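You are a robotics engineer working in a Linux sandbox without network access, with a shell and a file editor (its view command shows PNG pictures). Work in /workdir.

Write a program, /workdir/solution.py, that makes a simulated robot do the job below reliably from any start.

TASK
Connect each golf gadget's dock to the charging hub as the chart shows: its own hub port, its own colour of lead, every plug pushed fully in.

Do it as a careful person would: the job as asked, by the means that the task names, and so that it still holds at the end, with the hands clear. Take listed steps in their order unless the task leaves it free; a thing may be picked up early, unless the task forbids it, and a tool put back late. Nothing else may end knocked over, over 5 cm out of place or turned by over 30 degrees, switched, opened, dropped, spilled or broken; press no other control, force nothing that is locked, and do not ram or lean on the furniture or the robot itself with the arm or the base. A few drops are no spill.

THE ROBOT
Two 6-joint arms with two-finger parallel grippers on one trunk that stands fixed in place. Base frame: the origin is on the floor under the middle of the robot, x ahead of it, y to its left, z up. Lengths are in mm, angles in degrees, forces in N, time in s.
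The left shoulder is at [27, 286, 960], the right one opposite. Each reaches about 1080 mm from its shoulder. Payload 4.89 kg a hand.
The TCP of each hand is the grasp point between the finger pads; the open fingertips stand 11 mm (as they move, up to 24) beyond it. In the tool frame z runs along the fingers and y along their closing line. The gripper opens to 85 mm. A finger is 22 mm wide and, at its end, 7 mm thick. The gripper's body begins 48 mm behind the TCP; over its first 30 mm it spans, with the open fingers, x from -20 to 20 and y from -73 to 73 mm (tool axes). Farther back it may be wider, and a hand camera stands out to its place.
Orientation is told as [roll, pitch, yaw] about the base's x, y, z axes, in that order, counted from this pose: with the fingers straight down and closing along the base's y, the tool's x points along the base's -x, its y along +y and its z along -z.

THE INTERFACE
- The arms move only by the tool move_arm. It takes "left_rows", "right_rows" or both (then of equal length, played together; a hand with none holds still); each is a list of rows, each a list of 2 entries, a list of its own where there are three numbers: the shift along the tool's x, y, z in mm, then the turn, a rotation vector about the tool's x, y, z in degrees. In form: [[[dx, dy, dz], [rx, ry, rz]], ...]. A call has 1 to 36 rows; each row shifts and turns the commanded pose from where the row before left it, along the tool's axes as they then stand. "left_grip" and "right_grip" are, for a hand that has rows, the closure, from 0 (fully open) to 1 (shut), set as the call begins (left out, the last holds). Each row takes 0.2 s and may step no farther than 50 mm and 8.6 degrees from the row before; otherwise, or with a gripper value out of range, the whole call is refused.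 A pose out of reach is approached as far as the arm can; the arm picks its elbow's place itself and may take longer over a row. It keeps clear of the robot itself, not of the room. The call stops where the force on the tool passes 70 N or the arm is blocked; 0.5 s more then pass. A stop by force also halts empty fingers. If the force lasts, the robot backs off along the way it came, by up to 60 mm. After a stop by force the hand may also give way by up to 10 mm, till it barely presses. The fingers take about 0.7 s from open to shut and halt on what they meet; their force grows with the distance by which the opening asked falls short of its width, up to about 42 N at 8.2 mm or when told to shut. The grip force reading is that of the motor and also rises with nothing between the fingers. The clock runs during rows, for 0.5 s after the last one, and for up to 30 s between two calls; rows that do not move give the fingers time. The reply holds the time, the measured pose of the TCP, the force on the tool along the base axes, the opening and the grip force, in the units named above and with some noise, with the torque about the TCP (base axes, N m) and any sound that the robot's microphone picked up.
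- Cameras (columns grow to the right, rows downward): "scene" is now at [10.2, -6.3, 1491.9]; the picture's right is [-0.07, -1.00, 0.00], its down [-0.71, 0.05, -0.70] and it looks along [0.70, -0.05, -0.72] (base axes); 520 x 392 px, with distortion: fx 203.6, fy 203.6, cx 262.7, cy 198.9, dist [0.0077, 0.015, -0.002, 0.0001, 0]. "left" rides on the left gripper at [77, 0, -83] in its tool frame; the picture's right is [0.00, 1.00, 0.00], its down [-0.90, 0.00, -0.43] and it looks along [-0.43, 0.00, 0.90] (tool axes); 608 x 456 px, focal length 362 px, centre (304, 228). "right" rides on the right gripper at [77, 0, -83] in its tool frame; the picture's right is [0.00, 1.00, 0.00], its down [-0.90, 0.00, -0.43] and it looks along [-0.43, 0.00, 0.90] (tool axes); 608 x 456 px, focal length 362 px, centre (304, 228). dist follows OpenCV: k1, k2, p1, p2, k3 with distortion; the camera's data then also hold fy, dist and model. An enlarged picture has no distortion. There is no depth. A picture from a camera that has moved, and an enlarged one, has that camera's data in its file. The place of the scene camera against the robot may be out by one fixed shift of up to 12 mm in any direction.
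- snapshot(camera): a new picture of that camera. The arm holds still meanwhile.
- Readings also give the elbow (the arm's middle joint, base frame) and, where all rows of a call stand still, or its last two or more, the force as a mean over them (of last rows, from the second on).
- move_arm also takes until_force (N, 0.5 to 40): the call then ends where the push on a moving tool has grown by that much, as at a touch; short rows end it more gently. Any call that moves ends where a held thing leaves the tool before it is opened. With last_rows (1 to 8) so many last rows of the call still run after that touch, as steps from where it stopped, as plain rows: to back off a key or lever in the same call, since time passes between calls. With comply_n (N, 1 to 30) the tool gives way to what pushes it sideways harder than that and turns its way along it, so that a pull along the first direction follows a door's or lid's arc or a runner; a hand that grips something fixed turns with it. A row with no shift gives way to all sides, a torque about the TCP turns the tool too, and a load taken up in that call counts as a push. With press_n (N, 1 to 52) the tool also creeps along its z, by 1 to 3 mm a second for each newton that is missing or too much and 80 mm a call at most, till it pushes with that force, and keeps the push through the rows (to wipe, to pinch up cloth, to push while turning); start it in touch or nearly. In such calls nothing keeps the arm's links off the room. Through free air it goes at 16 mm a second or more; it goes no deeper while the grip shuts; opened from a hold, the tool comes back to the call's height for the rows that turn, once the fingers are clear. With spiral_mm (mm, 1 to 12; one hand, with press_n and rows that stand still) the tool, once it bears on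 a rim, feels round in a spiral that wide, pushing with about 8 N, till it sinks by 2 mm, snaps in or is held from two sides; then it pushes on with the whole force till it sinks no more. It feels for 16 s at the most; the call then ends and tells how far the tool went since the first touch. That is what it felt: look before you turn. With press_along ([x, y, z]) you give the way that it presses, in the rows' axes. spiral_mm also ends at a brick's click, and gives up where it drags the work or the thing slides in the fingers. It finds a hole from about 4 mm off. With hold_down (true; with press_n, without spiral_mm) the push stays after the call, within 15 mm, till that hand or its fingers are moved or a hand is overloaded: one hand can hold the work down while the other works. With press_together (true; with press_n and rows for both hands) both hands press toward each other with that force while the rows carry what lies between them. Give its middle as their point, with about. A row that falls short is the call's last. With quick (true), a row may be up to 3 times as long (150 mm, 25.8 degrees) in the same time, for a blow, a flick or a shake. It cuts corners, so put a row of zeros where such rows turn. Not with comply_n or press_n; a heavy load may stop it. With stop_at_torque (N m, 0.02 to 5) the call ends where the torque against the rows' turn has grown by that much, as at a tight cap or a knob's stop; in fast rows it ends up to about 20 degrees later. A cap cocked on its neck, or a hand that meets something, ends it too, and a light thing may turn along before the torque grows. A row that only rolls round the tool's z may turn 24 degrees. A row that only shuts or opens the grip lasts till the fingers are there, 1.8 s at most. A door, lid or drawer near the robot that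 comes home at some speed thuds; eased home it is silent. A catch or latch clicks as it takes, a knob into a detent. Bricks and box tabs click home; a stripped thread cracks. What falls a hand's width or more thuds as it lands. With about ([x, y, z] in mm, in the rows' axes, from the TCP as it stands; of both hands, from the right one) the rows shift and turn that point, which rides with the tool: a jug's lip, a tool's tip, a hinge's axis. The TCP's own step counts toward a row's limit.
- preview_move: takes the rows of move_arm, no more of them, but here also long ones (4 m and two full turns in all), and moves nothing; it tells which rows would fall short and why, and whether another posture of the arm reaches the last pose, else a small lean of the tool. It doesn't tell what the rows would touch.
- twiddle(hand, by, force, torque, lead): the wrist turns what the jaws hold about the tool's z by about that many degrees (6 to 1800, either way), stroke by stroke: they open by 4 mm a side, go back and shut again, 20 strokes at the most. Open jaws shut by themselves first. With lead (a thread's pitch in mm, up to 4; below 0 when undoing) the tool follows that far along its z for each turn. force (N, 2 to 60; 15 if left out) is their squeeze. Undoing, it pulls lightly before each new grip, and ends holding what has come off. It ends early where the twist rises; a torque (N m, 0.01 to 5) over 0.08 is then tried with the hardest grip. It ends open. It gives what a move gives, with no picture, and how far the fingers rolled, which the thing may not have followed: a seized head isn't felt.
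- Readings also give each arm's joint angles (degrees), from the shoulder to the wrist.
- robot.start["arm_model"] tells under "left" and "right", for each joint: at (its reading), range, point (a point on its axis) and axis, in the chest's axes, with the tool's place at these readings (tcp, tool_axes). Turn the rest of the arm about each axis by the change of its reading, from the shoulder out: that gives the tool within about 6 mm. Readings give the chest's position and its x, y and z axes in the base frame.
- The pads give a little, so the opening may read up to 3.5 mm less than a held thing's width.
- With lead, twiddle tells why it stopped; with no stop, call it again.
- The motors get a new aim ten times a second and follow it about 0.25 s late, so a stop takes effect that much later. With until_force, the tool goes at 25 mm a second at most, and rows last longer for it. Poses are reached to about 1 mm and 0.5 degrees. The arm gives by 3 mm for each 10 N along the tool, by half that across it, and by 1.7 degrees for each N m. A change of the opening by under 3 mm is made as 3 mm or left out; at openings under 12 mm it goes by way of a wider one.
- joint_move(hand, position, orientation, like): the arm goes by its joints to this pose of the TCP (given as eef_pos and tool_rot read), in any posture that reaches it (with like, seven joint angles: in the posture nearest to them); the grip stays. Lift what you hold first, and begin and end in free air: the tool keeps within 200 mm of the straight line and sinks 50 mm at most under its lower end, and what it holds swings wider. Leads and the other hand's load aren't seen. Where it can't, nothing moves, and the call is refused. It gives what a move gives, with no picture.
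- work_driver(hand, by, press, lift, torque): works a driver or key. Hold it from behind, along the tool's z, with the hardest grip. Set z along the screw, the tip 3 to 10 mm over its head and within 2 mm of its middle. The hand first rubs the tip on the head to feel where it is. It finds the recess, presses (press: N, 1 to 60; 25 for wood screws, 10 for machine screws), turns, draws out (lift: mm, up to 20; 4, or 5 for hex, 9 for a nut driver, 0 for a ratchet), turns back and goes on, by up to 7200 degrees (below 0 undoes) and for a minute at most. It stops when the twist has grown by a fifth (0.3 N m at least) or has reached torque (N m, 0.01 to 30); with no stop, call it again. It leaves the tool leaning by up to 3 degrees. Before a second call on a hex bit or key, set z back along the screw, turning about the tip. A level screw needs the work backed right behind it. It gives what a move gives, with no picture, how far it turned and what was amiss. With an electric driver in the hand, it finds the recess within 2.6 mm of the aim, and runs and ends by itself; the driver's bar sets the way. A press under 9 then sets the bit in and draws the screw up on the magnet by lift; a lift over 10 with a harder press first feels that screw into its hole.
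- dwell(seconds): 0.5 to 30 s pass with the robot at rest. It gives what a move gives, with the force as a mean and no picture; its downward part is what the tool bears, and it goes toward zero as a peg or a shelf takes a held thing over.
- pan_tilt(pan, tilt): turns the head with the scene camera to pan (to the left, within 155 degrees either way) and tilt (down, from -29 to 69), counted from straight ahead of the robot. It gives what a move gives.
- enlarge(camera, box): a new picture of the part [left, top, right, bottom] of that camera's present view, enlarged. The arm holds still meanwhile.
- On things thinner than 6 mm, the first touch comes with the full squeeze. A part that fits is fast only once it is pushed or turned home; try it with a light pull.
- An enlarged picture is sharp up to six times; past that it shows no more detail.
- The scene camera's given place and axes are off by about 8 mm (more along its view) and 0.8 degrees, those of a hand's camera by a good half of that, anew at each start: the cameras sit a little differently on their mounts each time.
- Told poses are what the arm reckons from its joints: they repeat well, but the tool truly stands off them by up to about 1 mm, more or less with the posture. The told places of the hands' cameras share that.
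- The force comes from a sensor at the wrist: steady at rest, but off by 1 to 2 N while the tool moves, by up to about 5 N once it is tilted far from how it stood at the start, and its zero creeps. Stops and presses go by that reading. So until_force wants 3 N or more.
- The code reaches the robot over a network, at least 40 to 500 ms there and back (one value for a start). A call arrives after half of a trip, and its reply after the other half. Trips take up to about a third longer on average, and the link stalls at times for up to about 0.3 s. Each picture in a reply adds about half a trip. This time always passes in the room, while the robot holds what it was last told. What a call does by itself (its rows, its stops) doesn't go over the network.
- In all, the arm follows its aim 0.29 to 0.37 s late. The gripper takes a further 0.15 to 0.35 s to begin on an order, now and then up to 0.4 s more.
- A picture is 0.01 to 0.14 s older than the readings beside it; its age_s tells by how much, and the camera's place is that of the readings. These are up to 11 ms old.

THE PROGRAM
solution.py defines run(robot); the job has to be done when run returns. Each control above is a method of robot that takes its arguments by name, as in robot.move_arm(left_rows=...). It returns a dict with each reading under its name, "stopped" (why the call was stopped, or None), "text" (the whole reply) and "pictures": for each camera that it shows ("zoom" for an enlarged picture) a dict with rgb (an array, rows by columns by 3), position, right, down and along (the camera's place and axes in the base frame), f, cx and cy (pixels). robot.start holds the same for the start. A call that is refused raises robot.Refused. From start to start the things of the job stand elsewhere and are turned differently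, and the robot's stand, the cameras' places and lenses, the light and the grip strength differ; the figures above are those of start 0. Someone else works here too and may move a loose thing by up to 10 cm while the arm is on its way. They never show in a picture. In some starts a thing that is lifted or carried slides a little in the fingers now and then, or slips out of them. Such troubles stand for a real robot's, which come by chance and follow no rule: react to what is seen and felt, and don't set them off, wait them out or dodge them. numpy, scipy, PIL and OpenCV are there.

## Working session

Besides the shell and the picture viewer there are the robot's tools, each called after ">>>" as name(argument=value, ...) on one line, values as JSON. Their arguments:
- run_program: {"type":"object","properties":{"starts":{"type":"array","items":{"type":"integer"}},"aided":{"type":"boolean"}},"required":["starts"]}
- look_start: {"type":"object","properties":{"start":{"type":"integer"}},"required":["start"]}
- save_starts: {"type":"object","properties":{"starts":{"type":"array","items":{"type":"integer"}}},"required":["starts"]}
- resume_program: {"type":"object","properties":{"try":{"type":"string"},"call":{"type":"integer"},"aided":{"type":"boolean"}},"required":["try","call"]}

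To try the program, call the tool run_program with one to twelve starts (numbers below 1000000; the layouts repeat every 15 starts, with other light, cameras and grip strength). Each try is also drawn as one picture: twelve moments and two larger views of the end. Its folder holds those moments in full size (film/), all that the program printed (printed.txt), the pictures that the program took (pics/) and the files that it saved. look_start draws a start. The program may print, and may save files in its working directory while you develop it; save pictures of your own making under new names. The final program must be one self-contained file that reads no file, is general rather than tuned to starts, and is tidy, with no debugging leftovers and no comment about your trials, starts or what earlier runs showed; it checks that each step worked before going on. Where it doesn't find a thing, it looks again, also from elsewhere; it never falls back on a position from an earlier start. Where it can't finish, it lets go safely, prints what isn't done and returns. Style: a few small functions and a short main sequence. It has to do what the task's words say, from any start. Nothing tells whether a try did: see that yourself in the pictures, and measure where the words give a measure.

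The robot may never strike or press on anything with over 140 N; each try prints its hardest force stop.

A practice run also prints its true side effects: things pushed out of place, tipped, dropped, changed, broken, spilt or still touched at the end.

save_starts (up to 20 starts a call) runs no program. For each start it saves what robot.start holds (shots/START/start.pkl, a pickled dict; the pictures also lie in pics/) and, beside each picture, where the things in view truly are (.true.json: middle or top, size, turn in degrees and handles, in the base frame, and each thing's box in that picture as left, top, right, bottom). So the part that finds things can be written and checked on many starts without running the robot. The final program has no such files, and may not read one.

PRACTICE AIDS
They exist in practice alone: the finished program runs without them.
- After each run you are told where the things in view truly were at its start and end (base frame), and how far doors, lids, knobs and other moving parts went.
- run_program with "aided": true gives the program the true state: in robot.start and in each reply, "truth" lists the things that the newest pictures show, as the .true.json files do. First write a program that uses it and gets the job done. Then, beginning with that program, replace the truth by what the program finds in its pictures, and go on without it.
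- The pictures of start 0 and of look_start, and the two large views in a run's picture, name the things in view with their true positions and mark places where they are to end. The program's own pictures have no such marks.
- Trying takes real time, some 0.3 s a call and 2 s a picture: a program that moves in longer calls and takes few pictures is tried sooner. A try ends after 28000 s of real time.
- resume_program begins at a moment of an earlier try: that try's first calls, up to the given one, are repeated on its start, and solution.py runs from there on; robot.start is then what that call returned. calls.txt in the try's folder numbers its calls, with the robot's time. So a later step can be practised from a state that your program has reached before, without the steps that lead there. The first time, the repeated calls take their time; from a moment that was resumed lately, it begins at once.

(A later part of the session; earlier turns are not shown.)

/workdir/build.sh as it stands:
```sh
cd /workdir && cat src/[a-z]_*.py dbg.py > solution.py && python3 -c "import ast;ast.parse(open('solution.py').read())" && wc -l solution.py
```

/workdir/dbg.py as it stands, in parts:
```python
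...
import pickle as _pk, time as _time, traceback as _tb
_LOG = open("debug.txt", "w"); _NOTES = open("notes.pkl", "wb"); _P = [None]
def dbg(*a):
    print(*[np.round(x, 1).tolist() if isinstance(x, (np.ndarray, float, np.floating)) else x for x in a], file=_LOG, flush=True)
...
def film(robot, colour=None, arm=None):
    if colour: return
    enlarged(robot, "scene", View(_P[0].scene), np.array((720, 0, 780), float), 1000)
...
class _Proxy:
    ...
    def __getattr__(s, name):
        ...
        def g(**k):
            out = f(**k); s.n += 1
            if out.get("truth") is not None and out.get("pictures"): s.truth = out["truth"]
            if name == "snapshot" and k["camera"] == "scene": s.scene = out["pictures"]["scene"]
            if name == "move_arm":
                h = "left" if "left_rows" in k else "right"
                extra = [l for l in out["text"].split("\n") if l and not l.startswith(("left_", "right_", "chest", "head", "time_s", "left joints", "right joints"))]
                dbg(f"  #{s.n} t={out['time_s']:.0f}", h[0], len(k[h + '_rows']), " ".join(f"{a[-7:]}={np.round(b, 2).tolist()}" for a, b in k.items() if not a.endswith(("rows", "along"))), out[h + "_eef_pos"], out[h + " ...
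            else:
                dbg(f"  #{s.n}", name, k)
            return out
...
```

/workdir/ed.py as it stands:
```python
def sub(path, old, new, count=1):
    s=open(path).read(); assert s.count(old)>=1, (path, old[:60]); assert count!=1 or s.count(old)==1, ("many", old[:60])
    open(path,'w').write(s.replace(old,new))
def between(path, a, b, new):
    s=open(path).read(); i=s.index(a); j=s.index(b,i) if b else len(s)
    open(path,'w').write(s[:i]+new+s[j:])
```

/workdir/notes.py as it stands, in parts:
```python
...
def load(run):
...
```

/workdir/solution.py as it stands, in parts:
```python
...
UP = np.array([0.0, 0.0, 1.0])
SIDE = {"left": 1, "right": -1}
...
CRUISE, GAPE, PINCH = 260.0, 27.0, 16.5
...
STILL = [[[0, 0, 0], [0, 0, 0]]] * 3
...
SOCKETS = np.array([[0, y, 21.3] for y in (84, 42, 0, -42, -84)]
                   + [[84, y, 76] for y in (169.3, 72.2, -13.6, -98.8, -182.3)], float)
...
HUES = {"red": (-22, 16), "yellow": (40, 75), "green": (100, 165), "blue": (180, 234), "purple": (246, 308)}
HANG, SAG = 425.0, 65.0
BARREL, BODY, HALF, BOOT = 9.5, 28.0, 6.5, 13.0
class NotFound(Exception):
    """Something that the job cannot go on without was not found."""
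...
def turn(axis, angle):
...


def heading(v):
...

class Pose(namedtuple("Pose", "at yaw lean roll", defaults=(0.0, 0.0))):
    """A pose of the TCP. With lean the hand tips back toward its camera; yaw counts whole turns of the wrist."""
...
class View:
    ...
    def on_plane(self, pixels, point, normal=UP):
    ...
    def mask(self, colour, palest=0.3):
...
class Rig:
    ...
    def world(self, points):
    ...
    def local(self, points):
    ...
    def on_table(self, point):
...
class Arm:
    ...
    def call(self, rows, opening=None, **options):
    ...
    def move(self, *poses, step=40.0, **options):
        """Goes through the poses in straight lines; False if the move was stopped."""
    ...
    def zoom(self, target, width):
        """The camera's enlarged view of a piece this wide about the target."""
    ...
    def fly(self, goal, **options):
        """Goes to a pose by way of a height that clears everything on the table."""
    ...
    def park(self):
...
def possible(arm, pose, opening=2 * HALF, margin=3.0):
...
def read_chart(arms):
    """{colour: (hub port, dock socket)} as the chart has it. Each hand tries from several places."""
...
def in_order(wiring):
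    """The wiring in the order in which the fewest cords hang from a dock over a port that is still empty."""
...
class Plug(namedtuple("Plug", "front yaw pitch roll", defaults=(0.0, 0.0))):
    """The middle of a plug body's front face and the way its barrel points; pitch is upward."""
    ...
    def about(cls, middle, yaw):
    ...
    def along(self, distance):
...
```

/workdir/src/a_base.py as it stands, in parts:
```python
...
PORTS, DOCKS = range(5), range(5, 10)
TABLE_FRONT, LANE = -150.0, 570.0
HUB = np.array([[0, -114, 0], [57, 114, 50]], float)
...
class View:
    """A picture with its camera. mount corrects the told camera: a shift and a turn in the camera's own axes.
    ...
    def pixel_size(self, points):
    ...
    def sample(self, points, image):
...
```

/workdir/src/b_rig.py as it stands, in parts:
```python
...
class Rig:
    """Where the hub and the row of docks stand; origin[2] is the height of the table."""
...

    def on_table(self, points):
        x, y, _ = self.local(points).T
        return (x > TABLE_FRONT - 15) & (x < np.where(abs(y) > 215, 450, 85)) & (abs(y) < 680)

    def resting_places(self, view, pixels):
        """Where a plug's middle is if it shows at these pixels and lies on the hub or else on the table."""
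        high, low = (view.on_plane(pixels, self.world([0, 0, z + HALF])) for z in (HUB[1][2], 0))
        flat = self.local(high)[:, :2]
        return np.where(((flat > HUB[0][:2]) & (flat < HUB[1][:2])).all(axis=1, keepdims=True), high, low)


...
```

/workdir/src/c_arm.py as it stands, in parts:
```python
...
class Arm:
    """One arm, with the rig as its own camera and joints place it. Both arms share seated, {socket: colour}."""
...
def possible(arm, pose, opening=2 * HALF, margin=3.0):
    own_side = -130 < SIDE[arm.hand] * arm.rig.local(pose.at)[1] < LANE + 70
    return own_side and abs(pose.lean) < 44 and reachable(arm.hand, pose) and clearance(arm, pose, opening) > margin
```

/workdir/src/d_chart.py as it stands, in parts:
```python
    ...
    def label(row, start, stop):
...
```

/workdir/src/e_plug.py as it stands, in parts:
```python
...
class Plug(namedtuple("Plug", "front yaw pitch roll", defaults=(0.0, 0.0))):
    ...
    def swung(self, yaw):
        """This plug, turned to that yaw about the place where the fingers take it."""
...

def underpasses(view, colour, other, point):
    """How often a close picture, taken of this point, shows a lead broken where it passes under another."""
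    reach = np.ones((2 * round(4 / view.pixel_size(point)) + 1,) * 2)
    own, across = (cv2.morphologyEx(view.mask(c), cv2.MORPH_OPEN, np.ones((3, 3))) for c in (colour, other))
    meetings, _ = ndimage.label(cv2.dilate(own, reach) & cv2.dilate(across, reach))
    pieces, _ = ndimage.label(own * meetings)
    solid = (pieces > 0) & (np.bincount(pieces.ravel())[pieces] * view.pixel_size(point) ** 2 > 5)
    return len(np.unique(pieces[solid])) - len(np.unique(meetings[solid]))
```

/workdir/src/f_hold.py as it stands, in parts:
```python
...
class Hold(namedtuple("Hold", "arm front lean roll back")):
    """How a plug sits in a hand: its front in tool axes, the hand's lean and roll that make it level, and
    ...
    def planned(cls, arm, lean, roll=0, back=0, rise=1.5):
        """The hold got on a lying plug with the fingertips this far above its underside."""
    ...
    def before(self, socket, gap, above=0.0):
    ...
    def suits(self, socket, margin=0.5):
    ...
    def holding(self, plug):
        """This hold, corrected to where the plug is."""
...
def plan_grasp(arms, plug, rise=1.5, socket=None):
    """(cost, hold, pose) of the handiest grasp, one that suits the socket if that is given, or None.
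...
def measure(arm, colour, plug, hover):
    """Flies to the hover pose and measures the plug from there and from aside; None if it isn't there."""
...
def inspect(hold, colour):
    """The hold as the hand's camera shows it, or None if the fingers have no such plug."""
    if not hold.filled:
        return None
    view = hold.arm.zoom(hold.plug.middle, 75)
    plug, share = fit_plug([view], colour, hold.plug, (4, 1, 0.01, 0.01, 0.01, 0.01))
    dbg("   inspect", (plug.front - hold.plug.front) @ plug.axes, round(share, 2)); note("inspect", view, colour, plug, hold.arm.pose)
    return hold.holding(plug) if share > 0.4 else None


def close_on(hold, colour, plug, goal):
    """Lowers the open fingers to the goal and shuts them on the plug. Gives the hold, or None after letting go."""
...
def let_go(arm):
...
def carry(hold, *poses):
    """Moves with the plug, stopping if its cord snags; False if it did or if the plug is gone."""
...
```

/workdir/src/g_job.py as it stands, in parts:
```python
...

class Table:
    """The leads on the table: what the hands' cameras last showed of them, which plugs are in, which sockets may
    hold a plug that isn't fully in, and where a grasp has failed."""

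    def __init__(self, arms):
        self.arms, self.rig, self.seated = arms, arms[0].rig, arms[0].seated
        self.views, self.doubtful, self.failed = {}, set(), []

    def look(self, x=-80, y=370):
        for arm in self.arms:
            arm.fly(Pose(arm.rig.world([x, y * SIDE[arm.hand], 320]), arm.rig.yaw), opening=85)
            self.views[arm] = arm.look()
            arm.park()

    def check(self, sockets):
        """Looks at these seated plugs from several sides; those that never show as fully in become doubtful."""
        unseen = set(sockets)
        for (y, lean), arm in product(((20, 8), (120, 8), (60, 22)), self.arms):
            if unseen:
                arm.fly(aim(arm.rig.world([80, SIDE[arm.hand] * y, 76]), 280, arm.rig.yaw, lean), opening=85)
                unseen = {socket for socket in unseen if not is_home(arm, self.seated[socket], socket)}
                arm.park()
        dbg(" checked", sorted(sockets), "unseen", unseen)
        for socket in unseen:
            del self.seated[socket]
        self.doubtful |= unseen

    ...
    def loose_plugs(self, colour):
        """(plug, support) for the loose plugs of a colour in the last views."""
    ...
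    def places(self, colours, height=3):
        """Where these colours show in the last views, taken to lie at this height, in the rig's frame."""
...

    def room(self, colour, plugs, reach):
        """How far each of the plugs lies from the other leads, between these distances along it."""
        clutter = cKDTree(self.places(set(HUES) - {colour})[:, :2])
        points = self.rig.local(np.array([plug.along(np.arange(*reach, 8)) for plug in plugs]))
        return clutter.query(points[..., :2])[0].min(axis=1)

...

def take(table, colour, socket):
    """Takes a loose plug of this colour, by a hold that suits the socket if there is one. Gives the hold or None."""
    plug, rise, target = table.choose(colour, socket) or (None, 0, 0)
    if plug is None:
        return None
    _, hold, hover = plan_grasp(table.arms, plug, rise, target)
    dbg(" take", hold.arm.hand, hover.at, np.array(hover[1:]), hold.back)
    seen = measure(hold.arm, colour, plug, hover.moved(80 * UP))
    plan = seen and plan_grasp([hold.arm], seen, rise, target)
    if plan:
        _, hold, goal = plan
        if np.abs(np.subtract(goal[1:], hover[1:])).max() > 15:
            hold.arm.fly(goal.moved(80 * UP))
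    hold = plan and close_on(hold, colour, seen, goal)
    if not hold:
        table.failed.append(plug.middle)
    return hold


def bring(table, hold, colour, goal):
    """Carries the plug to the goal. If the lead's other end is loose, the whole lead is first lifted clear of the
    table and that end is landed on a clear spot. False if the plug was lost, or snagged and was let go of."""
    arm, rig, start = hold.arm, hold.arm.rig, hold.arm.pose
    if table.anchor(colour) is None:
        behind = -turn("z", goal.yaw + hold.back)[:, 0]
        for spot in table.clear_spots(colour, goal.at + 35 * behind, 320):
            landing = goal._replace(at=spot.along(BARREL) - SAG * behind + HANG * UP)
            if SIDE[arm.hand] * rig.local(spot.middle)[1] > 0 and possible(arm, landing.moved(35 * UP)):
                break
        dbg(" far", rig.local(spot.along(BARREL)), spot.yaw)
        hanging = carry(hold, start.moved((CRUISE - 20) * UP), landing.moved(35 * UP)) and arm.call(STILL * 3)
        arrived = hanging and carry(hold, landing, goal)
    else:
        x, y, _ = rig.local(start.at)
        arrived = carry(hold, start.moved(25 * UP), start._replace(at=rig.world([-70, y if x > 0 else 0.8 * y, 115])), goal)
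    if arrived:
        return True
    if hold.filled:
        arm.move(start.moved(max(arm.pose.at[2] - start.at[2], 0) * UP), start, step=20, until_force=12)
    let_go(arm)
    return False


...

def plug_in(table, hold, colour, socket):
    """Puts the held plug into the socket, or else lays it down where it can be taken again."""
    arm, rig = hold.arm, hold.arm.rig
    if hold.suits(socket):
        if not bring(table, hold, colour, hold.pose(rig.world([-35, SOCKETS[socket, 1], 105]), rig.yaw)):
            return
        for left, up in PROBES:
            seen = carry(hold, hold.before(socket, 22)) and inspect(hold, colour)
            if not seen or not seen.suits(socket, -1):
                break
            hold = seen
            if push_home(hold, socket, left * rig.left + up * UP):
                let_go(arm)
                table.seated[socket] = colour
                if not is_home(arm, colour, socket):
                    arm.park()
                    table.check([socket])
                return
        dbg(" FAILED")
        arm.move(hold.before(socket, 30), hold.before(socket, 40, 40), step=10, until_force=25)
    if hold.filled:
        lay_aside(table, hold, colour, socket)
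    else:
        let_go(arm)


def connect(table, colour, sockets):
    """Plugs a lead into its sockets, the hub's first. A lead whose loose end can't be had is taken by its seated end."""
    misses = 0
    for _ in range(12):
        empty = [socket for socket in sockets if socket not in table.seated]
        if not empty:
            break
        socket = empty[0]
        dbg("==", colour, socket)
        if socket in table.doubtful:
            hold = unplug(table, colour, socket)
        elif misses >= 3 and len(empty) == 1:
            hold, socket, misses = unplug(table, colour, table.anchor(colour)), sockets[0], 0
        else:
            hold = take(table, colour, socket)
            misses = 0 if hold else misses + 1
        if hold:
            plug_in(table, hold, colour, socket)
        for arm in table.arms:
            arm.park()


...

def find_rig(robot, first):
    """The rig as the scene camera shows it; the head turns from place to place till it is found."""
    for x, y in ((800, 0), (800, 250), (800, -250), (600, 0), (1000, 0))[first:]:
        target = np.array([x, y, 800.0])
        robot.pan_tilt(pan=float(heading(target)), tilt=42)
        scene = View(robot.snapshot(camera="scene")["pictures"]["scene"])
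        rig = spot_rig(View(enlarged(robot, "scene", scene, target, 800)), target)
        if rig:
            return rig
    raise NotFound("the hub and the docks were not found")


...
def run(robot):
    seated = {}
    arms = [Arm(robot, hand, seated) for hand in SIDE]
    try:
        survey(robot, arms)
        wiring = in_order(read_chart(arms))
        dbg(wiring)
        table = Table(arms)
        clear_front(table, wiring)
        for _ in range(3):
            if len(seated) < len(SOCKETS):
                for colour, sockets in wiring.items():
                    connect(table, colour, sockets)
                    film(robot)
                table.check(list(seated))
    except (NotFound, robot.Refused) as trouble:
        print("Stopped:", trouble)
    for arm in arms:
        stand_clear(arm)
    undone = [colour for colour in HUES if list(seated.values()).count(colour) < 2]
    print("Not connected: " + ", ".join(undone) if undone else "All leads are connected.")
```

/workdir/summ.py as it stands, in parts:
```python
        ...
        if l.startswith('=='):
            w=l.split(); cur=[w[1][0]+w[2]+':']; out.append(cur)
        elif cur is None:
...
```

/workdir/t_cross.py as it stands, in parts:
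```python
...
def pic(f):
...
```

```bash
cd /workdir && python3 - <<'EOF'
from ed import *
F,G='src/f_hold.py','src/g_job.py'
sub(F,"return hold.holding(plug) if share > 0.4 else None","return hold.holding(plug) if share > 0.3 else None")
between(G,'class Table:','    def check(','''class Table:
    """The leads on the table: where they are to go, what the hands' cameras last showed of them, which plugs are in,
    which sockets may hold a plug that isn't fully in, and where taking a plug has done no good."""

    def __init__(self, arms, wiring):
        self.arms, self.wiring, self.rig, self.seated = arms, wiring, arms[0].rig, arms[0].seated
        self.views, self.doubtful, self.failed = {}, set(), []

    def look(self, x=-80, y=370):
        for arm in self.arms:
            arm.fly(Pose(arm.rig.world([x, y * SIDE[arm.hand], 320]), arm.rig.yaw), opening=85)
            self.views[arm] = arm.look()
            arm.park()

''')
between(G,'    def room(','def take(','''    def room(self, colours, points):
        """How far these points lie from the leads of these colours, as seen from above."""
        return cKDTree(self.places(colours)[:, :2]).query(self.rig.local(np.array(points))[..., :2])[0]

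    def loose_leads(self, but):
        return [colour for colour in self.wiring if colour != but and self.anchor(colour) is None]

    def lies_on(self, upper, lower):
        """Whether a close look shows a loose lead lying on another: more often over it than under it, or, on one that
        was laid out from its socket and so over all the rest, anywhere."""
        for arm, view in self.views.items():
            touching = np.argwhere(cv2.dilate(view.mask(upper), np.ones((7, 7))) & view.mask(lower))[:, ::-1]
            points = view.on_plane(touching, arm.rig.world([0, 0, 5]))
            points = points[arm.rig.on_table(points)]
            if len(points) > 15:
                middle = (points.min(axis=0) + points.max(axis=0)) / 2
                close = arm.zoom(middle, min(1.4 * np.ptp(points, axis=0).max() + 120, 330))
                allowed = underpasses(close, upper, lower, middle) if self.anchor(lower) is None else 0
                dbg(" cross", upper, "over", lower, underpasses(close, lower, upper, middle), "under", underpasses(close, upper, lower, middle))
                if underpasses(close, lower, upper, middle) > allowed:
                    return True
        return False

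    def in_the_way(self, colour):
        """The loose lead that has to go before this one is taken, or None: the topmost of those that lie on it, or
        about the hub, where it would shut them in."""
        first = colour
        for other in self.loose_leads(colour):
            x, y, _ = self.places([other]).T
            if np.sum((x < 75) & (abs(y) < 175)) > 80:
                first = other
                dbg(" in front", other, np.sum((x < 75) & (abs(y) < 175)))
        for _ in range(2):
            upper = next((other for other in self.loose_leads(first) if self.lies_on(other, first)), None)
            if upper is None:
                break
            first = upper
        return first if first != colour else None

    def choose(self, colour, socket):
        """(plug, rise, socket it can go to directly) for the loose plug that is best to take, or None.
        If the last views show none, the hands look from other places."""
        for place in (None, (-120, 180), (0, 470), (-190, 330)):
            if place:
                self.look(*place)
            choices = []
            for plug, share in self.loose_plugs(colour):
                room = self.room(set(HUES) - {colour}, plug.along(np.arange(-28, 0, 8))).min()
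                failures = sum(np.linalg.norm(plug.middle - failed) < 20 for failed in self.failed)
                rise = 5.0 if room < 18 or failures % 2 else 1.5
                trouble = 60 * failures + 6 * max(22 - room, 0) + 150 * (1 - share)
                for target, detour in ((socket, 0), (None, 80)):
                    plan = failures < 3 and plan_grasp(self.arms, plug, rise, target)
                    choices += [(trouble + detour + plan[0], plug, rise, target)] if plan else []
            dbg(" choices", [(round(c[0]), self.rig.local(c[1].middle).round().tolist(), round(c[1].yaw), c[2], c[3]) for c in choices])
            if choices:
                return min(choices, key=lambda choice: choice[0])[1:]
        return None

    def clear_spots(self, colour, origin, wish):
        """Plugs that point away from origin and would lie near the wished place, clear of the other leads; best first."""
        x, y = np.mgrid[-110:241:10, -LANE - 30:LANE + 31:10].reshape(2, -1)
        middles = self.rig.world(np.column_stack([x, y, np.full_like(x, HALF)]))
        short = np.linalg.norm((wish - origin)[:2]) - np.linalg.norm((middles - origin)[:, :2], axis=1)
        fit = (-20 < short) & (short < 120) & ((x < -20) | (abs(y) > 300))
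        spots = [Plug.about(middle, heading(middle - origin)) for middle in middles[fit]]
        room = self.room(set(HUES) - {colour}, [spot.along(np.arange(-70, 11, 8)) for spot in spots]).min(axis=1)
        crossed = np.sum(self.room(self.loose_leads(colour), np.linspace(middles[fit], origin, 30)) < 12, axis=0)
        costs = abs(short) / 12 + np.maximum(220 - abs(y), 0) / 3 + np.linalg.norm((middles - wish)[:, :2], axis=1) / 20
        return [spots[k] for k in np.argsort(costs[fit] + crossed - np.minimum(room, 45))]


''')
sub(G,'''    plan = seen and plan_grasp([hold.arm], seen, rise, target)
''','''    plan = seen and (plan_grasp([hold.arm], seen, rise, target) or plan_grasp([hold.arm], seen, rise))
''')
between(G,'def bring(','def plug_in(','''def landing_pose(table, hold, colour, goal, wish):
    """The pose from which the hanging lead's far end just touches a clear spot near the wished one, or None."""
    arm, behind = hold.arm, -turn("z", goal.yaw + hold.back)[:, 0]
    for spot, lean in product(table.clear_spots(colour, goal.at + 35 * behind, wish), (goal.lean, 0)):
        pose = goal._replace(at=spot.along(BARREL) - SAG * behind + HANG * UP, lean=lean)
        if SIDE[arm.hand] * arm.rig.local(spot.middle)[1] > 0 and possible(arm, pose.moved(35 * UP)):
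            dbg(" far", arm.rig.local(spot.along(BARREL)), spot.yaw)
            return pose
    return None


def bring(table, hold, colour, goal, wish):
    """Carries the plug to the goal. If the lead's other end is loose, the whole lead is first lifted clear of the table
    and that end is landed near the wished place. False if the plug was lost, or snagged and was laid down again."""
    arm, rig, start = hold.arm, hold.arm.rig, hold.arm.pose
    x, y, _ = rig.local(start.at)
    landing = table.anchor(colour) is None and landing_pose(table, hold, colour, goal, wish)
    if landing:
        hanging = carry(hold, start.moved((CRUISE - 20) * UP), landing.moved(35 * UP)) and arm.call(STILL * 3)
        arrived = hanging and carry(hold, landing, goal)
    else:
        arrived = carry(hold, start.moved(25 * UP), start._replace(at=rig.world([-70, y if x > 0 else 0.8 * y, 115])), goal)
    if arrived:
        return True
    if hold.filled:
        height = max(arm.pose.at[2] - start.at[2], 0)
        outward = np.clip(0.8 * (height - 120), 0, max(LANE - 70 - abs(y), 0))
        rest = start.moved(SIDE[arm.hand] * outward * rig.left)
        arm.move(rest.moved(min(height, 120) * UP), rest, step=20, until_force=12)
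        table.failed.append(hold.plug.middle)
    let_go(arm)
    return False


def lay_aside(table, hold, colour, socket):
    """Lays the held plug down on a clear spot from which it can be taken straight to the socket. A lead that is loose
    at both ends is laid out along the table's side."""
    arm, rig, anchor = hold.arm, hold.arm.rig, table.anchor(colour)
    if anchor is None:
        origin, wish = (rig.world([x, SIDE[arm.hand] * LANE, 0]) for x in (-100, 220))
    else:
        origin = rig.sockets[anchor] - 70 * rig.inward
        wish = origin + 290 * SIDE[arm.hand] * rig.left
    poses = (pose for spot in table.clear_spots(colour, origin, wish) for pose in hold.poses(spot)
             if plan_grasp(table.arms, spot, socket=socket))
    rest = next(poses, None)
    dbg(" rest", rest and rig.local(rest.at), rest and rest.yaw)
    if rest is None or bring(table, hold, colour, rest.moved(70 * UP), origin):
        arm.move(rest or arm.pose.moved(-150 * UP), step=8, until_force=6)
        let_go(arm)


def move_away(table, colour):
    """Lays a loose lead aside. Should it have to be moved again, its other end is the first choice."""
    port = table.wiring[colour][0]
    hold = take(table, colour, port)
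    if hold:
        lay_aside(table, hold, colour, port)
        table.failed.append(hold.plug.middle - 55 * UP)


def unplug(table, colour, socket):
    """Draws the plug out of this socket, if there is one, by the hand nearer to its dock. Gives the hold or None."""
    table.doubtful.discard(socket)
    seated = table.seated.pop(socket, None)
    arms = sorted(table.arms, key=lambda arm: -SIDE[arm.hand] * SOCKETS[table.wiring[colour][1], 1])
    hold = next((hold for hold in (Hold.planned(arm, lean) for arm in arms for lean in (10, 24)) if hold.suits(socket)), None)
    if hold is None:
        raise NotFound("no hand reaches a socket")
    arm, rig = hold.arm, hold.arm.rig
    plug = Plug(rig.sockets[socket], rig.yaw)
    plug = measure(arm, colour, plug, hold.before(socket, 0, 80)) or plug
    hold = close_on(hold, colour, plug, hold.pose(Plug(plug.front, rig.yaw)))
    if hold:
        arm.move(arm.pose.moved(-25 * rig.inward), step=2)
    elif seated:
        table.seated[socket] = seated
    return hold


''')
sub(G,'''        if not bring(table, hold, colour, hold.pose(rig.world([-35, SOCKETS[socket, 1], 105]), rig.yaw)):
''','''        y = SOCKETS[socket, 1]
        goal, wish = hold.pose(Plug(rig.world([-35, y, 105]), rig.yaw)), rig.world([-70, y + 320 * SIDE[arm.hand], 0])
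        if not bring(table, hold, colour, goal, wish):
''')
between(G,'def connect(','def find_rig(','''def connect(table, colour):
    """Plugs a lead into its sockets, the hub's first, after laying aside what is in its way. A lead whose loose end
    can't be brought in is taken by its seated end and laid out anew."""
    sockets, misses, moved = table.wiring[colour], 0, []
    for _ in range(14):
        empty = [socket for socket in sockets if socket not in table.seated]
        if not empty:
            break
        table.look()
        socket, other = empty[0], table.in_the_way(colour)
        if other and moved.count(other) < 3:
            dbg("==", other, "away")
            move_away(table, other)
            moved.append(other)
        else:
            dbg("==", colour, socket)
            if socket in table.doubtful:
                hold = unplug(table, colour, socket)
            elif misses >= 3 and len(empty) == 1:
                hold, socket = unplug(table, colour, table.anchor(colour)), sockets[0]
            else:
                hold = take(table, colour, socket)
            if hold:
                plug_in(table, hold, colour, socket)
            misses = 0 if socket in table.seated else misses + 1
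        for arm in table.arms:
            arm.park()


''')
between(G,'        wiring = in_order(read_chart(arms))','                table.check(list','''        table = Table(arms, in_order(read_chart(arms)))
        dbg(table.wiring)
        for _ in range(3):
            if len(seated) < len(SOCKETS):
                for colour in table.wiring:
                    connect(table, colour)
                    film(robot)
''')
EOF
sh build.sh; python3 -m pyflakes solution.py 2>/dev/null | head; sed -i "s/cur=\[w\[1\]\[0\]+w\[2\]+':'\]/cur=[w[1][0]+w[2]+':']/" summ.py
```

```text
1137 solution.py
```

```bash
cd /workdir && python3 - <<'EOF'
from ed import *
G='src/g_job.py'
sub(G,"table.failed.append(hold.plug.middle - 55 * UP)","table.failed.append(hold.plug.middle)")
sub(G,"np.linalg.norm(plug.middle - failed) < 20","np.linalg.norm((plug.middle - failed)[:2]) < 20")
sub(G,'''        return [colour for colour in self.wiring if colour != but and self.anchor(colour) is None]
''','''        taken = self.doubtful | set(self.seated)
        return [colour for colour, sockets in self.wiring.items() if colour != but and taken.isdisjoint(sockets)]
''')
sub('dbg.py','''            out = f(**k); s.n += 1
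''','''            if s.n >= _LIMIT: raise KeyError("limit")
            out = f(**k); s.n += 1
''')
sub('dbg.py','_P = [None]','_P = [None]; _LIMIT = 135')
EOF
sh build.sh
```

```text
1139 solution.py
```

>>> run_program(starts=[35,37,36], aided=true)

```text
start 35: the program ran to its end; ended at 425 s after 135 calls; force stops 0; side effects: dock lead red b is still touched; picture: runs/018_start35/film.png
truly, at the start (base frame, mm): red lead middle [773.0, 408.0, 743.0]; red plug middle [655.0, 377.0, 746.0], turned -63.0 degrees; red plug middle [674.0, 334.0, 746.0], turned -64.0 degrees; green lead middle [776.0, -226.0, 746.0]; green plug middle [654.0, -198.0, 746.0], turned -84.0 degrees; green plug middle [659.0, -245.0, 746.0], turned -84.0 degrees; blue lead middle [834.0, 430.0, 744.0]; blue plug middle [733.0, 489.0, 746.0], turned -106.0 degrees; blue plug middle [706.0, 444.0, 747.0], turned -105.0 degrees; purple lead middle [852.0, -220.0, 743.0]; purple plug middle [782.0, -120.0, 746.0], turned -100.0 degrees; purple plug middle [774.0, -166.0, 746.0], turned -100.0 degrees; yellow lead middle [766.0, -268.0, 743.0]; yellow plug middle [656.0, -323.0, 746.0], turned -53.0 degrees; yellow plug middle [685.0, -360.0, 746.0], turned -53.0 degrees
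truly, at the end (base frame, mm): red lead middle [676.0, 395.0, 1006.0]; red plug middle [668.0, 384.0, 787.0], turned -92.0 degrees; red plug middle [743.0, 385.0, 1185.0], turned 89.0 degrees; green lead middle [788.0, -450.0, 743.0]; green plug middle [625.0, -522.0, 746.0], turned -61.0 degrees; blue lead middle [794.0, 651.0, 701.0]; blue plug middle [631.0, 616.0, 749.0], turned 19.0 degrees; blue plug middle [933.0, 575.0, 749.0], turned 46.0 degrees; purple lead middle [754.0, -436.0, 745.0]; purple plug middle [667.0, -546.0, 746.0], turned 6.0 degrees; purple plug middle [847.0, -508.0, 749.0], turned 78.0 degrees; yellow lead middle [768.0, -272.0, 743.0]; yellow plug middle [656.0, -323.0, 746.0], turned -53.0 degrees; yellow plug middle [684.0, -361.0, 746.0], turned -56.0 degrees
lf.reply = self.robot.move_arm(**{f"{self.hand}_rows": rows}, **options)
                 ~~~~~~~~~~~~~~~~~~~^^^^^^^^^^^^^^^^^^^^^^^^^^^^^^^^^^^^^^^^^^
  File "solution.py", line 1122, in g
    if s.n >= _LIMIT: raise KeyError("limit")
                      ^^^^^^^^^^^^^^^^^^^^^^^
KeyError: 'limit'

start 37: the program ran to its end; ended at 391 s after 135 calls; force stops 0; side effects: none; picture: runs/018_start37/film.png
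truly, at the start (base frame, mm): red lead middle [807.0, 311.0, 743.0]; red plug middle [684.0, 314.0, 746.0], turned -80.0 degrees; red plug middle [692.0, 268.0, 746.0], turned -80.0 degrees; green lead middle [784.0, -305.0, 743.0]; green plug middle [665.0, -333.0, 746.0], turned -66.0 degrees; green plug middle [684.0, -376.0, 746.0], turned -66.0 degrees; blue lead middle [780.0, 456.0, 743.0]; blue plug middle [657.0, 453.0, 746.0], turned -78.0 degrees; blue plug middle [667.0, 407.0, 746.0], turned -78.0 degrees; purple lead middle [760.0, -58.0, 766.0]; purple plug middle [665.0, -113.0, 746.0], turned -57.0 degrees; purple plug middle [690.0, -152.0, 746.0], turned -57.0 degrees; yellow lead middle [858.0, -299.0, 744.0]; yellow plug middle [739.0, -326.0, 746.0], turned -67.0 degrees; yellow plug middle [758.0, -369.0, 746.0], turned -66.0 degrees
truly, at the end (base frame, mm): red lead middle [670.0, 159.0, 764.0]; red plug middle [810.0, 213.0, 816.0], turned -90.0 degrees; red plug middle [725.0, 44.0, 761.0], turned 90.0 degrees; green lead middle [784.0, -305.0, 743.0]; green plug middle [665.0, -333.0, 746.0], turned -66.0 degrees; green plug middle [684.0, -375.0, 746.0], turned -64.0 degrees; blue lead middle [780.0, 456.0, 743.0]; blue plug middle [657.0, 453.0, 746.0], turned -78.0 degrees; blue plug middle [667.0, 407.0, 746.0], turned -78.0 degrees; purple lead middle [782.0, -462.0, 743.0]; purple plug middle [630.0, -537.0, 749.0], turned -86.0 degrees; yellow lead middle [593.0, -81.0, 730.0]; yellow plug middle [725.0, 2.0, 761.0], turned 90.0 degrees; yellow plug middle [614.0, -241.0, 746.0], turned -150.0 degrees
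  self.view = View(self.robot.snapshot(camera=self.hand)["pictures"][self.hand], self.mount)
                     ~~~~~~~~~~~~~~~~~~~^^^^^^^^^^^^^^^^^^
  File "solution.py", line 1122, in g
    if s.n >= _LIMIT: raise KeyError("limit")
                      ^^^^^^^^^^^^^^^^^^^^^^^
KeyError: 'limit'

start 36: the program ran to its end; ended at 384 s after 135 calls; force stops 0; side effects: dock lead green b is still touched; dock lead purple b is still touched; picture: runs/018_start36/film.png
truly, at the start (base frame, mm): red lead middle [853.0, 322.0, 743.0]; red plug middle [730.0, 322.0, 746.0], turned -79.0 degrees; red plug middle [739.0, 276.0, 746.0], turned -79.0 degrees; green lead middle [803.0, -228.0, 743.0]; green plug middle [680.0, -243.0, 746.0], turned -64.0 degrees; green plug middle [700.0, -285.0, 746.0], turned -64.0 degrees; blue lead middle [958.0, 456.0, 743.0]; blue plug middle [836.0, 467.0, 746.0], turned -85.0 degrees; purple lead middle [834.0, -207.0, 745.0]; purple plug middle [748.0, -115.0, 746.0], turned -106.0 degrees; purple plug middle [735.0, -160.0, 746.0], turned -106.0 degrees; yellow lead middle [796.0, -391.0, 743.0]; yellow plug middle [678.0, -423.0, 746.0], turned -64.0 degrees; yellow plug middle [699.0, -465.0, 746.0], turned -64.0 degrees
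truly, at the end (base frame, mm): red lead middle [670.0, 159.0, 764.0]; red plug middle [810.0, 213.0, 816.0], turned -90.0 degrees; green lead middle [823.0, -503.0, 759.0]; green plug middle [684.0, -550.0, 746.0], turned 91.0 degrees; green plug middle [948.0, -556.0, 753.0], turned 163.0 degrees; blue lead middle [958.0, 456.0, 743.0]; blue plug middle [836.0, 467.0, 746.0], turned -85.0 degrees; blue plug middle [841.0, 420.0, 746.0], turned -85.0 degrees; purple lead middle [794.0, -478.0, 744.0]; purple plug middle [624.0, -525.0, 746.0], turned -57.0 degrees; purple plug middle [951.0, -532.0, 748.0], turned 94.0 degrees; yellow lead middle [795.0, -390.0, 743.0]; yellow plug middle [677.0, -425.0, 746.0], turned -67.0 degrees; yellow plug middle [699.0, -465.0, 746.0], turned -60.0 degrees
lf.reply = self.robot.move_arm(**{f"{self.hand}_rows": rows}, **options)
                 ~~~~~~~~~~~~~~~~~~~^^^^^^^^^^^^^^^^^^^^^^^^^^^^^^^^^^^^^^^^^^
  File "solution.py", line 1122, in g
    if s.n >= _LIMIT: raise KeyError("limit")
                      ^^^^^^^^^^^^^^^^^^^^^^^
KeyError: 'limit'
```

```bash
cd /workdir; python3 summ.py runs/018_start*; grep -E "^==|cross|in front|rest|far|^\[" runs/018_start35/debug.txt | cut -c1-120; python3 - <<'EOF'
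import cv2,glob,numpy as np,json
ims=[]
for s,hands in ((35,('left','right')),(36,('right',)),(37,('right',))):
    for h in hands:
        fs=sorted(glob.glob(f'runs/018_start{s}/pics/*_{h}.png'),key=lambda f:int(f.split('/')[-1].split('_')[0]))
        fs=[f for f in fs[7:] if abs(json.load(open(f[:-4]+'.json'))['position'][2]-1143)<7]
        for f in [fs[0],fs[1],fs[-1]]:
            im=cv2.resize(cv2.imread(f)[::-1,::-1],(480,360),interpolation=cv2.INTER_AREA); cv2.putText(im,f[9:].replace('/pics/',' '),(5,20),0,0.6,(0,0,255),2); ims.append(im)
cv2.imwrite('v/ov.png',np.vstack([np.hstack(ims[i:i+3]) for i in range(0,12,3)]))
EOF
```

```text
018_start35 gaway: T h0.7 R | paway: Tb R | baway: T R | r2: T CRASH | real 572.4

018_start36 paway: T R | r2: T p p S32 | r5: T p S20 | gaway: T h0.7 R CRASH | real 554.8

018_start37 paway: T R | r2: T p p S32 | r5: T p p S32 | y3: T p S20 CRASH | real 554.9

[739.5, 43.2, 740.1] -0.3 [4.2, 5.3, -3.4, -0.0, 0.1, 0.1] [9, 10, 8, 8, 7, 7]
[740.8, 44.3, 739.8] -0.1 [-0.6, -1.1, -3.9, 0.0, -0.1, 0.3] [10, 7, 7, 8, 7, 8]
 in front purple 366
 cross red over purple 0 under 0
 cross red over purple 0 under 0
 cross yellow over purple 0 under 0
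 cross blue over purple 0 under 0
 cross blue over purple 0 under 0
 cross green over purple 3 under 0
 cross yellow over green 0 under 2
 cross blue over green 0 under 0
 cross purple over green 0 under 4
== green away
 rest [200.9, -571.7, 27.2] -0.4
 far [-126.0, -570.9, 6.8] 179.7
 in front purple 363
 cross red over purple 0 under 0
 cross yellow over purple 0 under 0
 cross blue over purple 0 under 0
== purple away
 rest [109.2, -551.2, 27.5] -175.0
 far [-74.6, -609.2, 6.8] -159.9
 cross blue over red 2 under 0
 cross red over blue 0 under 2
 cross purple over blue 0 under 0
== blue away
 rest [192.8, 530.8, 26.6] -7.8
 far [-123.3, 573.1, 6.5] 172.1
== red 2
 far [-68.5, 343.5, 6.5] 86.0
```

View /workdir/v/ov.png

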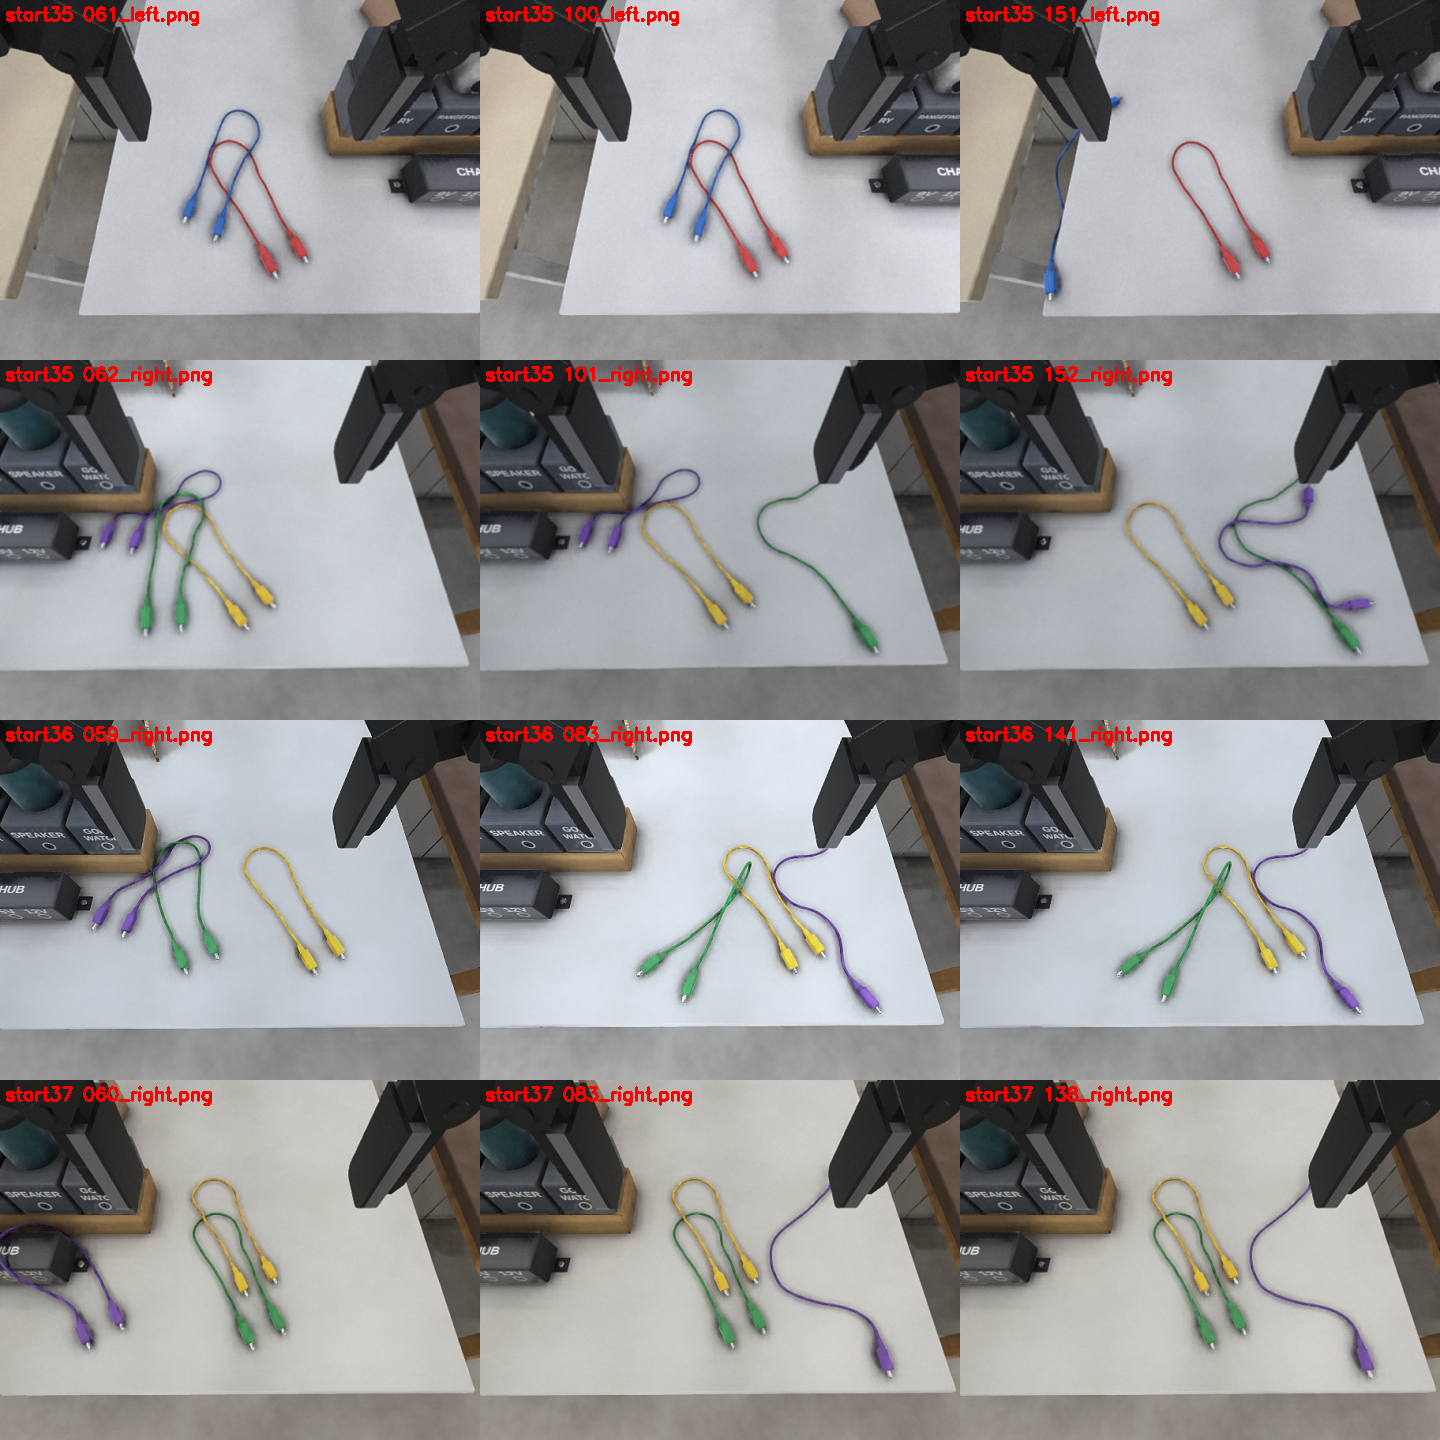

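```bash
cd /workdir && cat > t_edge.py <<'EOF'
from t_cross import *
for run in sys.argv[1:]:
    L=[l for l in open(run+'/debug.txt') if l.startswith('[')][:2]; out=[]
    for hand,l in zip(SIDE,L):
        o=np.array(eval(l.split(']')[0]+']')); yaw=float(l.split(']')[1].split()[0]); mount=np.array(eval('['+l.split('[')[2].split(']')[0]+']'))
        rig=Rig(o,yaw)
        fs=sorted(glob.glob(f'{run}/pics/*_{hand}.png'),key=lambda f:int(f.split('/')[-1].split('_')[0]))
        for f in fs[7:20]:
            v=View(pic(f).picture,mount)
            if abs(rig.local(v.at)[2]-403)<18 and abs(abs(rig.local(v.at)[1])-370)<15: break
        ys=np.arange(480,730); g=np.median(v.sample(np.array([rig.world([[x,SIDE[hand]*y,0] for y in ys]) for x in range(-60,60,10)]),v.grey),axis=0)
        xs=np.arange(-200,-110); h=np.median(v.sample(np.array([rig.world([[x,SIDE[hand]*y,0] for x in xs]) for y in range(200,500,10)]),v.grey),axis=0)
        k=np.flatnonzero(g[:-6]-g[6:]>18)
        out.append((hand[0],int(ys[k[0]+6]) if len(k) else None,int(xs[np.argmax(h[4:]-h[:-4])+2])))
    print(run[5:],int(run.split('start')[1])%15,o.round(),out)
EOF
python3 t_edge.py runs/014_start* runs/018_start* runs/011_start{0,8,11} runs/010_start2
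```

```text
014_start16 1 [790. -58. 738.] [('l', 579, -150), ('r', 486, -150)]
014_start17 2 [740.  45. 739.] [('l', 579, -198), ('r', 666, -149)]
014_start18 3 [740.  45. 738.] [('l', 579, -152), ('r', 666, -150)]
014_start19 4 [741.  44. 739.] [('l', 579, -152), ('r', 667, -150)]
014_start21 6 [741.  42. 739.] [('l', 579, -151), ('r', 666, -150)]
014_start24 9 [741.  44. 739.] [('l', 579, -150), ('r', 666, -196)]
014_start25 10 [741.  45. 740.] [('l', 580, -150), ('r', 666, -149)]
014_start27 12 [741.  44. 739.] [('l', 580, -196), ('r', 666, -149)]
014_start28 13 [740. -55. 739.] [('l', 580, -153), ('r', 668, -198)]
014_start29 14 [740.  42. 739.] [('l', 579, -151), ('r', 666, -150)]
018_start35 5 [741.  44. 740.] [('l', 580, -152), ('r', 667, -150)]
018_start36 6 [741.  44. 738.] [('l', 579, -152), ('r', 667, -148)]
018_start37 7 [740.  44. 739.] [('l', 580, -195), ('r', 667, -150)]
011_start0 0 [741.  44. 739.] [('l', 580, -151), ('r', 667, -151)]
011_start8 8 [740.  44. 737.] [('l', 581, -149), ('r', 665, -154)]
011_start11 11 [740.  43. 738.] [('l', 580, -149), ('r', 667, -149)]
010_start2 2 [740.  44. 740.] [('l', 579, -150), ('r', 665, -150)]
```

```bash
cd /workdir && cat > t_touch.py <<'EOF'
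from t_cross import *
rig=Rig([740,44,740],0)
for f in ['018_start35/pics/062_right','018_start35/pics/061_left','018_start35/pics/101_right','018_start36/pics/059_right','018_start36/pics/083_right','018_start37/pics/060_right','014_start24/pics/304_right','014_start27/pics/066_right','011_start11/pics/041_right','014_start16/pics/208_left','014_start16/pics/210_right']:
    v=pic('runs/'+f+'.png'); out=[]
    def solid(c):
        m,_=ndimage.label(v.mask(c),np.ones((3,3))); return ((m>0)&(np.bincount(m.ravel())[m]>80)).astype(np.uint8)
    for a,b in combinations(HUES,2):
        r=[]
        for M in (v.mask,solid):
            t=np.argwhere(cv2.dilate(M(a),np.ones((7,7)))&M(b))[:,::-1]; r.append(int(rig.on_table(v.on_plane(t,rig.world([0,0,5]))).sum()))
        if max(r)>8: out.append(f'{a[:3]}-{b[:3]}:{r[0]}/{r[1]}')
    print(f,*out)
EOF
python3 t_touch.py
```

```text
018_start35/pics/062_right red-yel:12/0 red-pur:21/0 yel-gre:59/59 yel-pur:32/0 gre-pur:45/13 blu-pur:18/0
018_start35/pics/061_left red-blu:102/102 red-pur:24/0 blu-pur:24/0
018_start35/pics/101_right yel-pur:19/0
018_start36/pics/059_right gre-pur:90/63
018_start36/pics/083_right red-yel:36/0 red-pur:24/0 yel-gre:71/51 yel-pur:82/82
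018_start37/pics/060_right
014_start24/pics/304_right red-yel:14/0 red-pur:16/0 yel-gre:50/50 yel-blu:48/48 yel-pur:96/96 gre-blu:63/0 gre-pur:291/272 blu-pur:317/0
014_start27/pics/066_right yel-gre:60/60
011_start11/pics/041_right yel-gre:79/79 yel-pur:15/15
014_start16/pics/208_left red-blu:64/64 red-pur:21/0 blu-pur:21/0
014_start16/pics/210_right yel-blu:45/45 gre-pur:149/103 blu-pur:80/0
```

```bash
cd /workdir && python3 - <<'EOF'
from ed import *
A,B,C,E,F,G=['src/'+n+'.py' for n in 'a_base b_rig c_arm e_plug f_hold g_job'.split()]
sub(A,"TABLE_FRONT, LANE = -150.0, 570.0",'TABLE_EDGE = {"front": 150.0, "left": 578.0, "right": 665.0}')
between(B,'    def on_table(self, points):','    def resting_places','''    def on_table(self, points, margin=-15):
        x, y, _ = self.local(points).T
        inside = np.minimum(TABLE_EDGE["left"] - y, TABLE_EDGE["right"] + y) > margin
        return inside & (x > -TABLE_EDGE["front"] - 15) & (x < np.where(abs(y) > 215, 450, 85))

''')
sub(C,"< LANE + 70","< TABLE_EDGE[arm.hand]")
between(E,'def underpasses(',None,'''def solid(mask, least):
    """The mask without its pieces of fewer than so many pixels."""
    pieces, _ = ndimage.label(mask, np.ones((3, 3)))
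    return mask * (np.bincount(pieces.ravel())[pieces] >= least)


def underpasses(view, colour, other, point):
    """How often a close picture, taken of this point, shows a lead broken where it passes under another."""
    size = view.pixel_size(point)
    reach = np.ones((2 * round(4 / size) + 1,) * 2)
    own, across = (cv2.morphologyEx(view.mask(c), cv2.MORPH_OPEN, np.ones((3, 3))) for c in (colour, other))
    meetings = cv2.dilate(own, reach) & cv2.dilate(solid(across, 30 / size ** 2), reach)
    pieces = solid(own & meetings, 5 / size ** 2)
    return ndimage.label(pieces, np.ones((3, 3)))[1] - len(np.unique(ndimage.label(meetings)[0][pieces > 0]))


''')
sub(G,'''            touching = np.argwhere(cv2.dilate(view.mask(upper), np.ones((7, 7))) & view.mask(lower))[:, ::-1]
            points = view.on_plane(touching, arm.rig.world([0, 0, 5]))
''','''            touching = cv2.dilate(solid(view.mask(upper), 50), np.ones((7, 7))) & solid(view.mask(lower), 50)
            points = view.on_plane(np.argwhere(touching)[:, ::-1], arm.rig.world([0, 0, 5]))
''')
sub(G,"if len(points) > 15:","if len(points) > 10:")
sub(G,'''    def room(self, colours, points):
        """How far these points lie from the leads of these colours, as seen from above."""
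        return cKDTree(self.places(colours)[:, :2]).query(self.rig.local(np.array(points))[..., :2])[0]
''','''    def room(self, colours, points, besides=()):
        """How far these points lie from the leads of these colours and from the places besides, as seen from above."""
        clutter = np.vstack([self.places(colours), *map(self.rig.local, besides)])
        return cKDTree(clutter[:, :2]).query(self.rig.local(np.array(points))[..., :2])[0]
''')
sub(G,"np.mgrid[-110:241:10, -LANE - 30:LANE + 31:10]","np.mgrid[-110:241:10, -700:701:10]")
sub(G,"((x < -20) | (abs(y) > 300))\n","((x < -20) | (abs(y) > 300)) & self.rig.on_table(middles, 80)\n")
sub(G,"for spot in spots]).min(axis=1)","for spot in spots], self.failed).min(axis=1)")
sub(G,"max(LANE - 70 - abs(y), 0)","max(TABLE_EDGE[arm.hand] - 150 - abs(y), 0)")
between(G,'def lay_aside(','    rest = next(poses','''def lay_aside(table, hold, colour, socket):
    """Lays the held plug down on a clear spot from which it can be taken straight to the socket. A lead that is loose
    at both ends is laid along the table's side, its plug turned outward so that the slack bows away from the edge."""
    arm, rig, anchor, side = hold.arm, hold.arm.rig, table.anchor(colour), SIDE[hold.arm.hand]
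    if anchor is None:
        origin, wish = (rig.world([x, side * (TABLE_EDGE[arm.hand] - 95), 0]) for x in (-95, 220))
    else:
        origin = rig.sockets[anchor] - 70 * rig.inward
        wish = origin + 290 * side * rig.left
    spots = (spot.swung(spot.yaw + 25 * side * (anchor is None)) for spot in table.clear_spots(colour, origin, wish))
    poses = (pose for spot in spots for pose in hold.poses(spot) if plan_grasp(table.arms, spot, socket=socket))
''')
sub('dbg.py','_LIMIT = 135','_LIMIT = 1e9')
EOF
sh build.sh; cat > t_unit.py <<'EOF'
from t_cross import *
import time
dbg=print
class R: start={}
seated={}; arms=[Arm(R,h,seated) for h in SIDE]
for a in arms: a.rig=Rig([740,44,740],0)
t=Table(arms,{'red':(2,5),'yellow':(3,9),'blue':(4,7),'purple':(1,8),'green':(0,6)})
t.views={arms[0]:pic('runs/018_start35/pics/061_left.png'),arms[1]:pic('runs/018_start35/pics/101_right.png')}
for a in arms: a.zoom=lambda p,w,a=a: t.views[a]
print(t.in_the_way('red'))
t.failed.append(np.array([950,-530,746.]))
for arm,c in zip(arms,('blue','purple')):
    side=SIDE[arm.hand]; t0=time.time()
    origin, wish = (arm.rig.world([x, side * (TABLE_EDGE[arm.hand] - 95), 0]) for x in (-95, 220))
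    hold=Hold.planned(arm,10)
    spots = (spot.swung(spot.yaw + 25 * side) for spot in t.clear_spots(c, origin, wish))
    rest=next(pose for spot in spots for pose in hold.poses(spot) if plan_grasp(arms, spot, socket=2))
    print(arm.rig.local(rest.at),rest.yaw, landing_pose(t,hold,c,rest.moved(70*UP),origin),time.time()-t0)
EOF
python3 t_unit.py
```

```text
1147 solution.pyTraceback (most recent call last):
  File "/workdir/t_unit.py", line 10, in <module>
    print(t.in_the_way('red'))
          ~~~~~~~~~~~~^^^^^^^
  File "<string>", line 839, in in_the_way
NameError: name 'dbg' is not defined
```

```bash
cd /workdir && sed -i 's/^dbg=print/import notes; notes.dbg=print/' t_unit.py && python3 t_unit.py
```

```text
 in front purple 363
purple
 far [-123.46  481.4     6.  ] 176.59410849984138
[203.71 478.3   26.55] 24.436453129185992 Pose(at=array([ 675.72,  552.29, 1171.  ]), yaw=np.float64(24.436453129185992), lean=10.0, roll=0) 0.29709935188293457
 far [ -52.17 -587.79    6.  ] -160.64634986543936
[ 203.52 -519.28   26.55] -15.690059825013975 Pose(at=array([ 750.41, -561.37, 1171.  ]), yaw=np.float64(-15.690059825013975), lean=10.0, roll=0) 0.2962634563446045
```

```bash
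cd /workdir && sed -i 's/for x in (-95, 220))/for x in (-75, 220))/' src/g_job.py && sh build.sh && rm -rf bak/src_019 && cp -r src bak/src_019
```

```text
1147 solution.py
```

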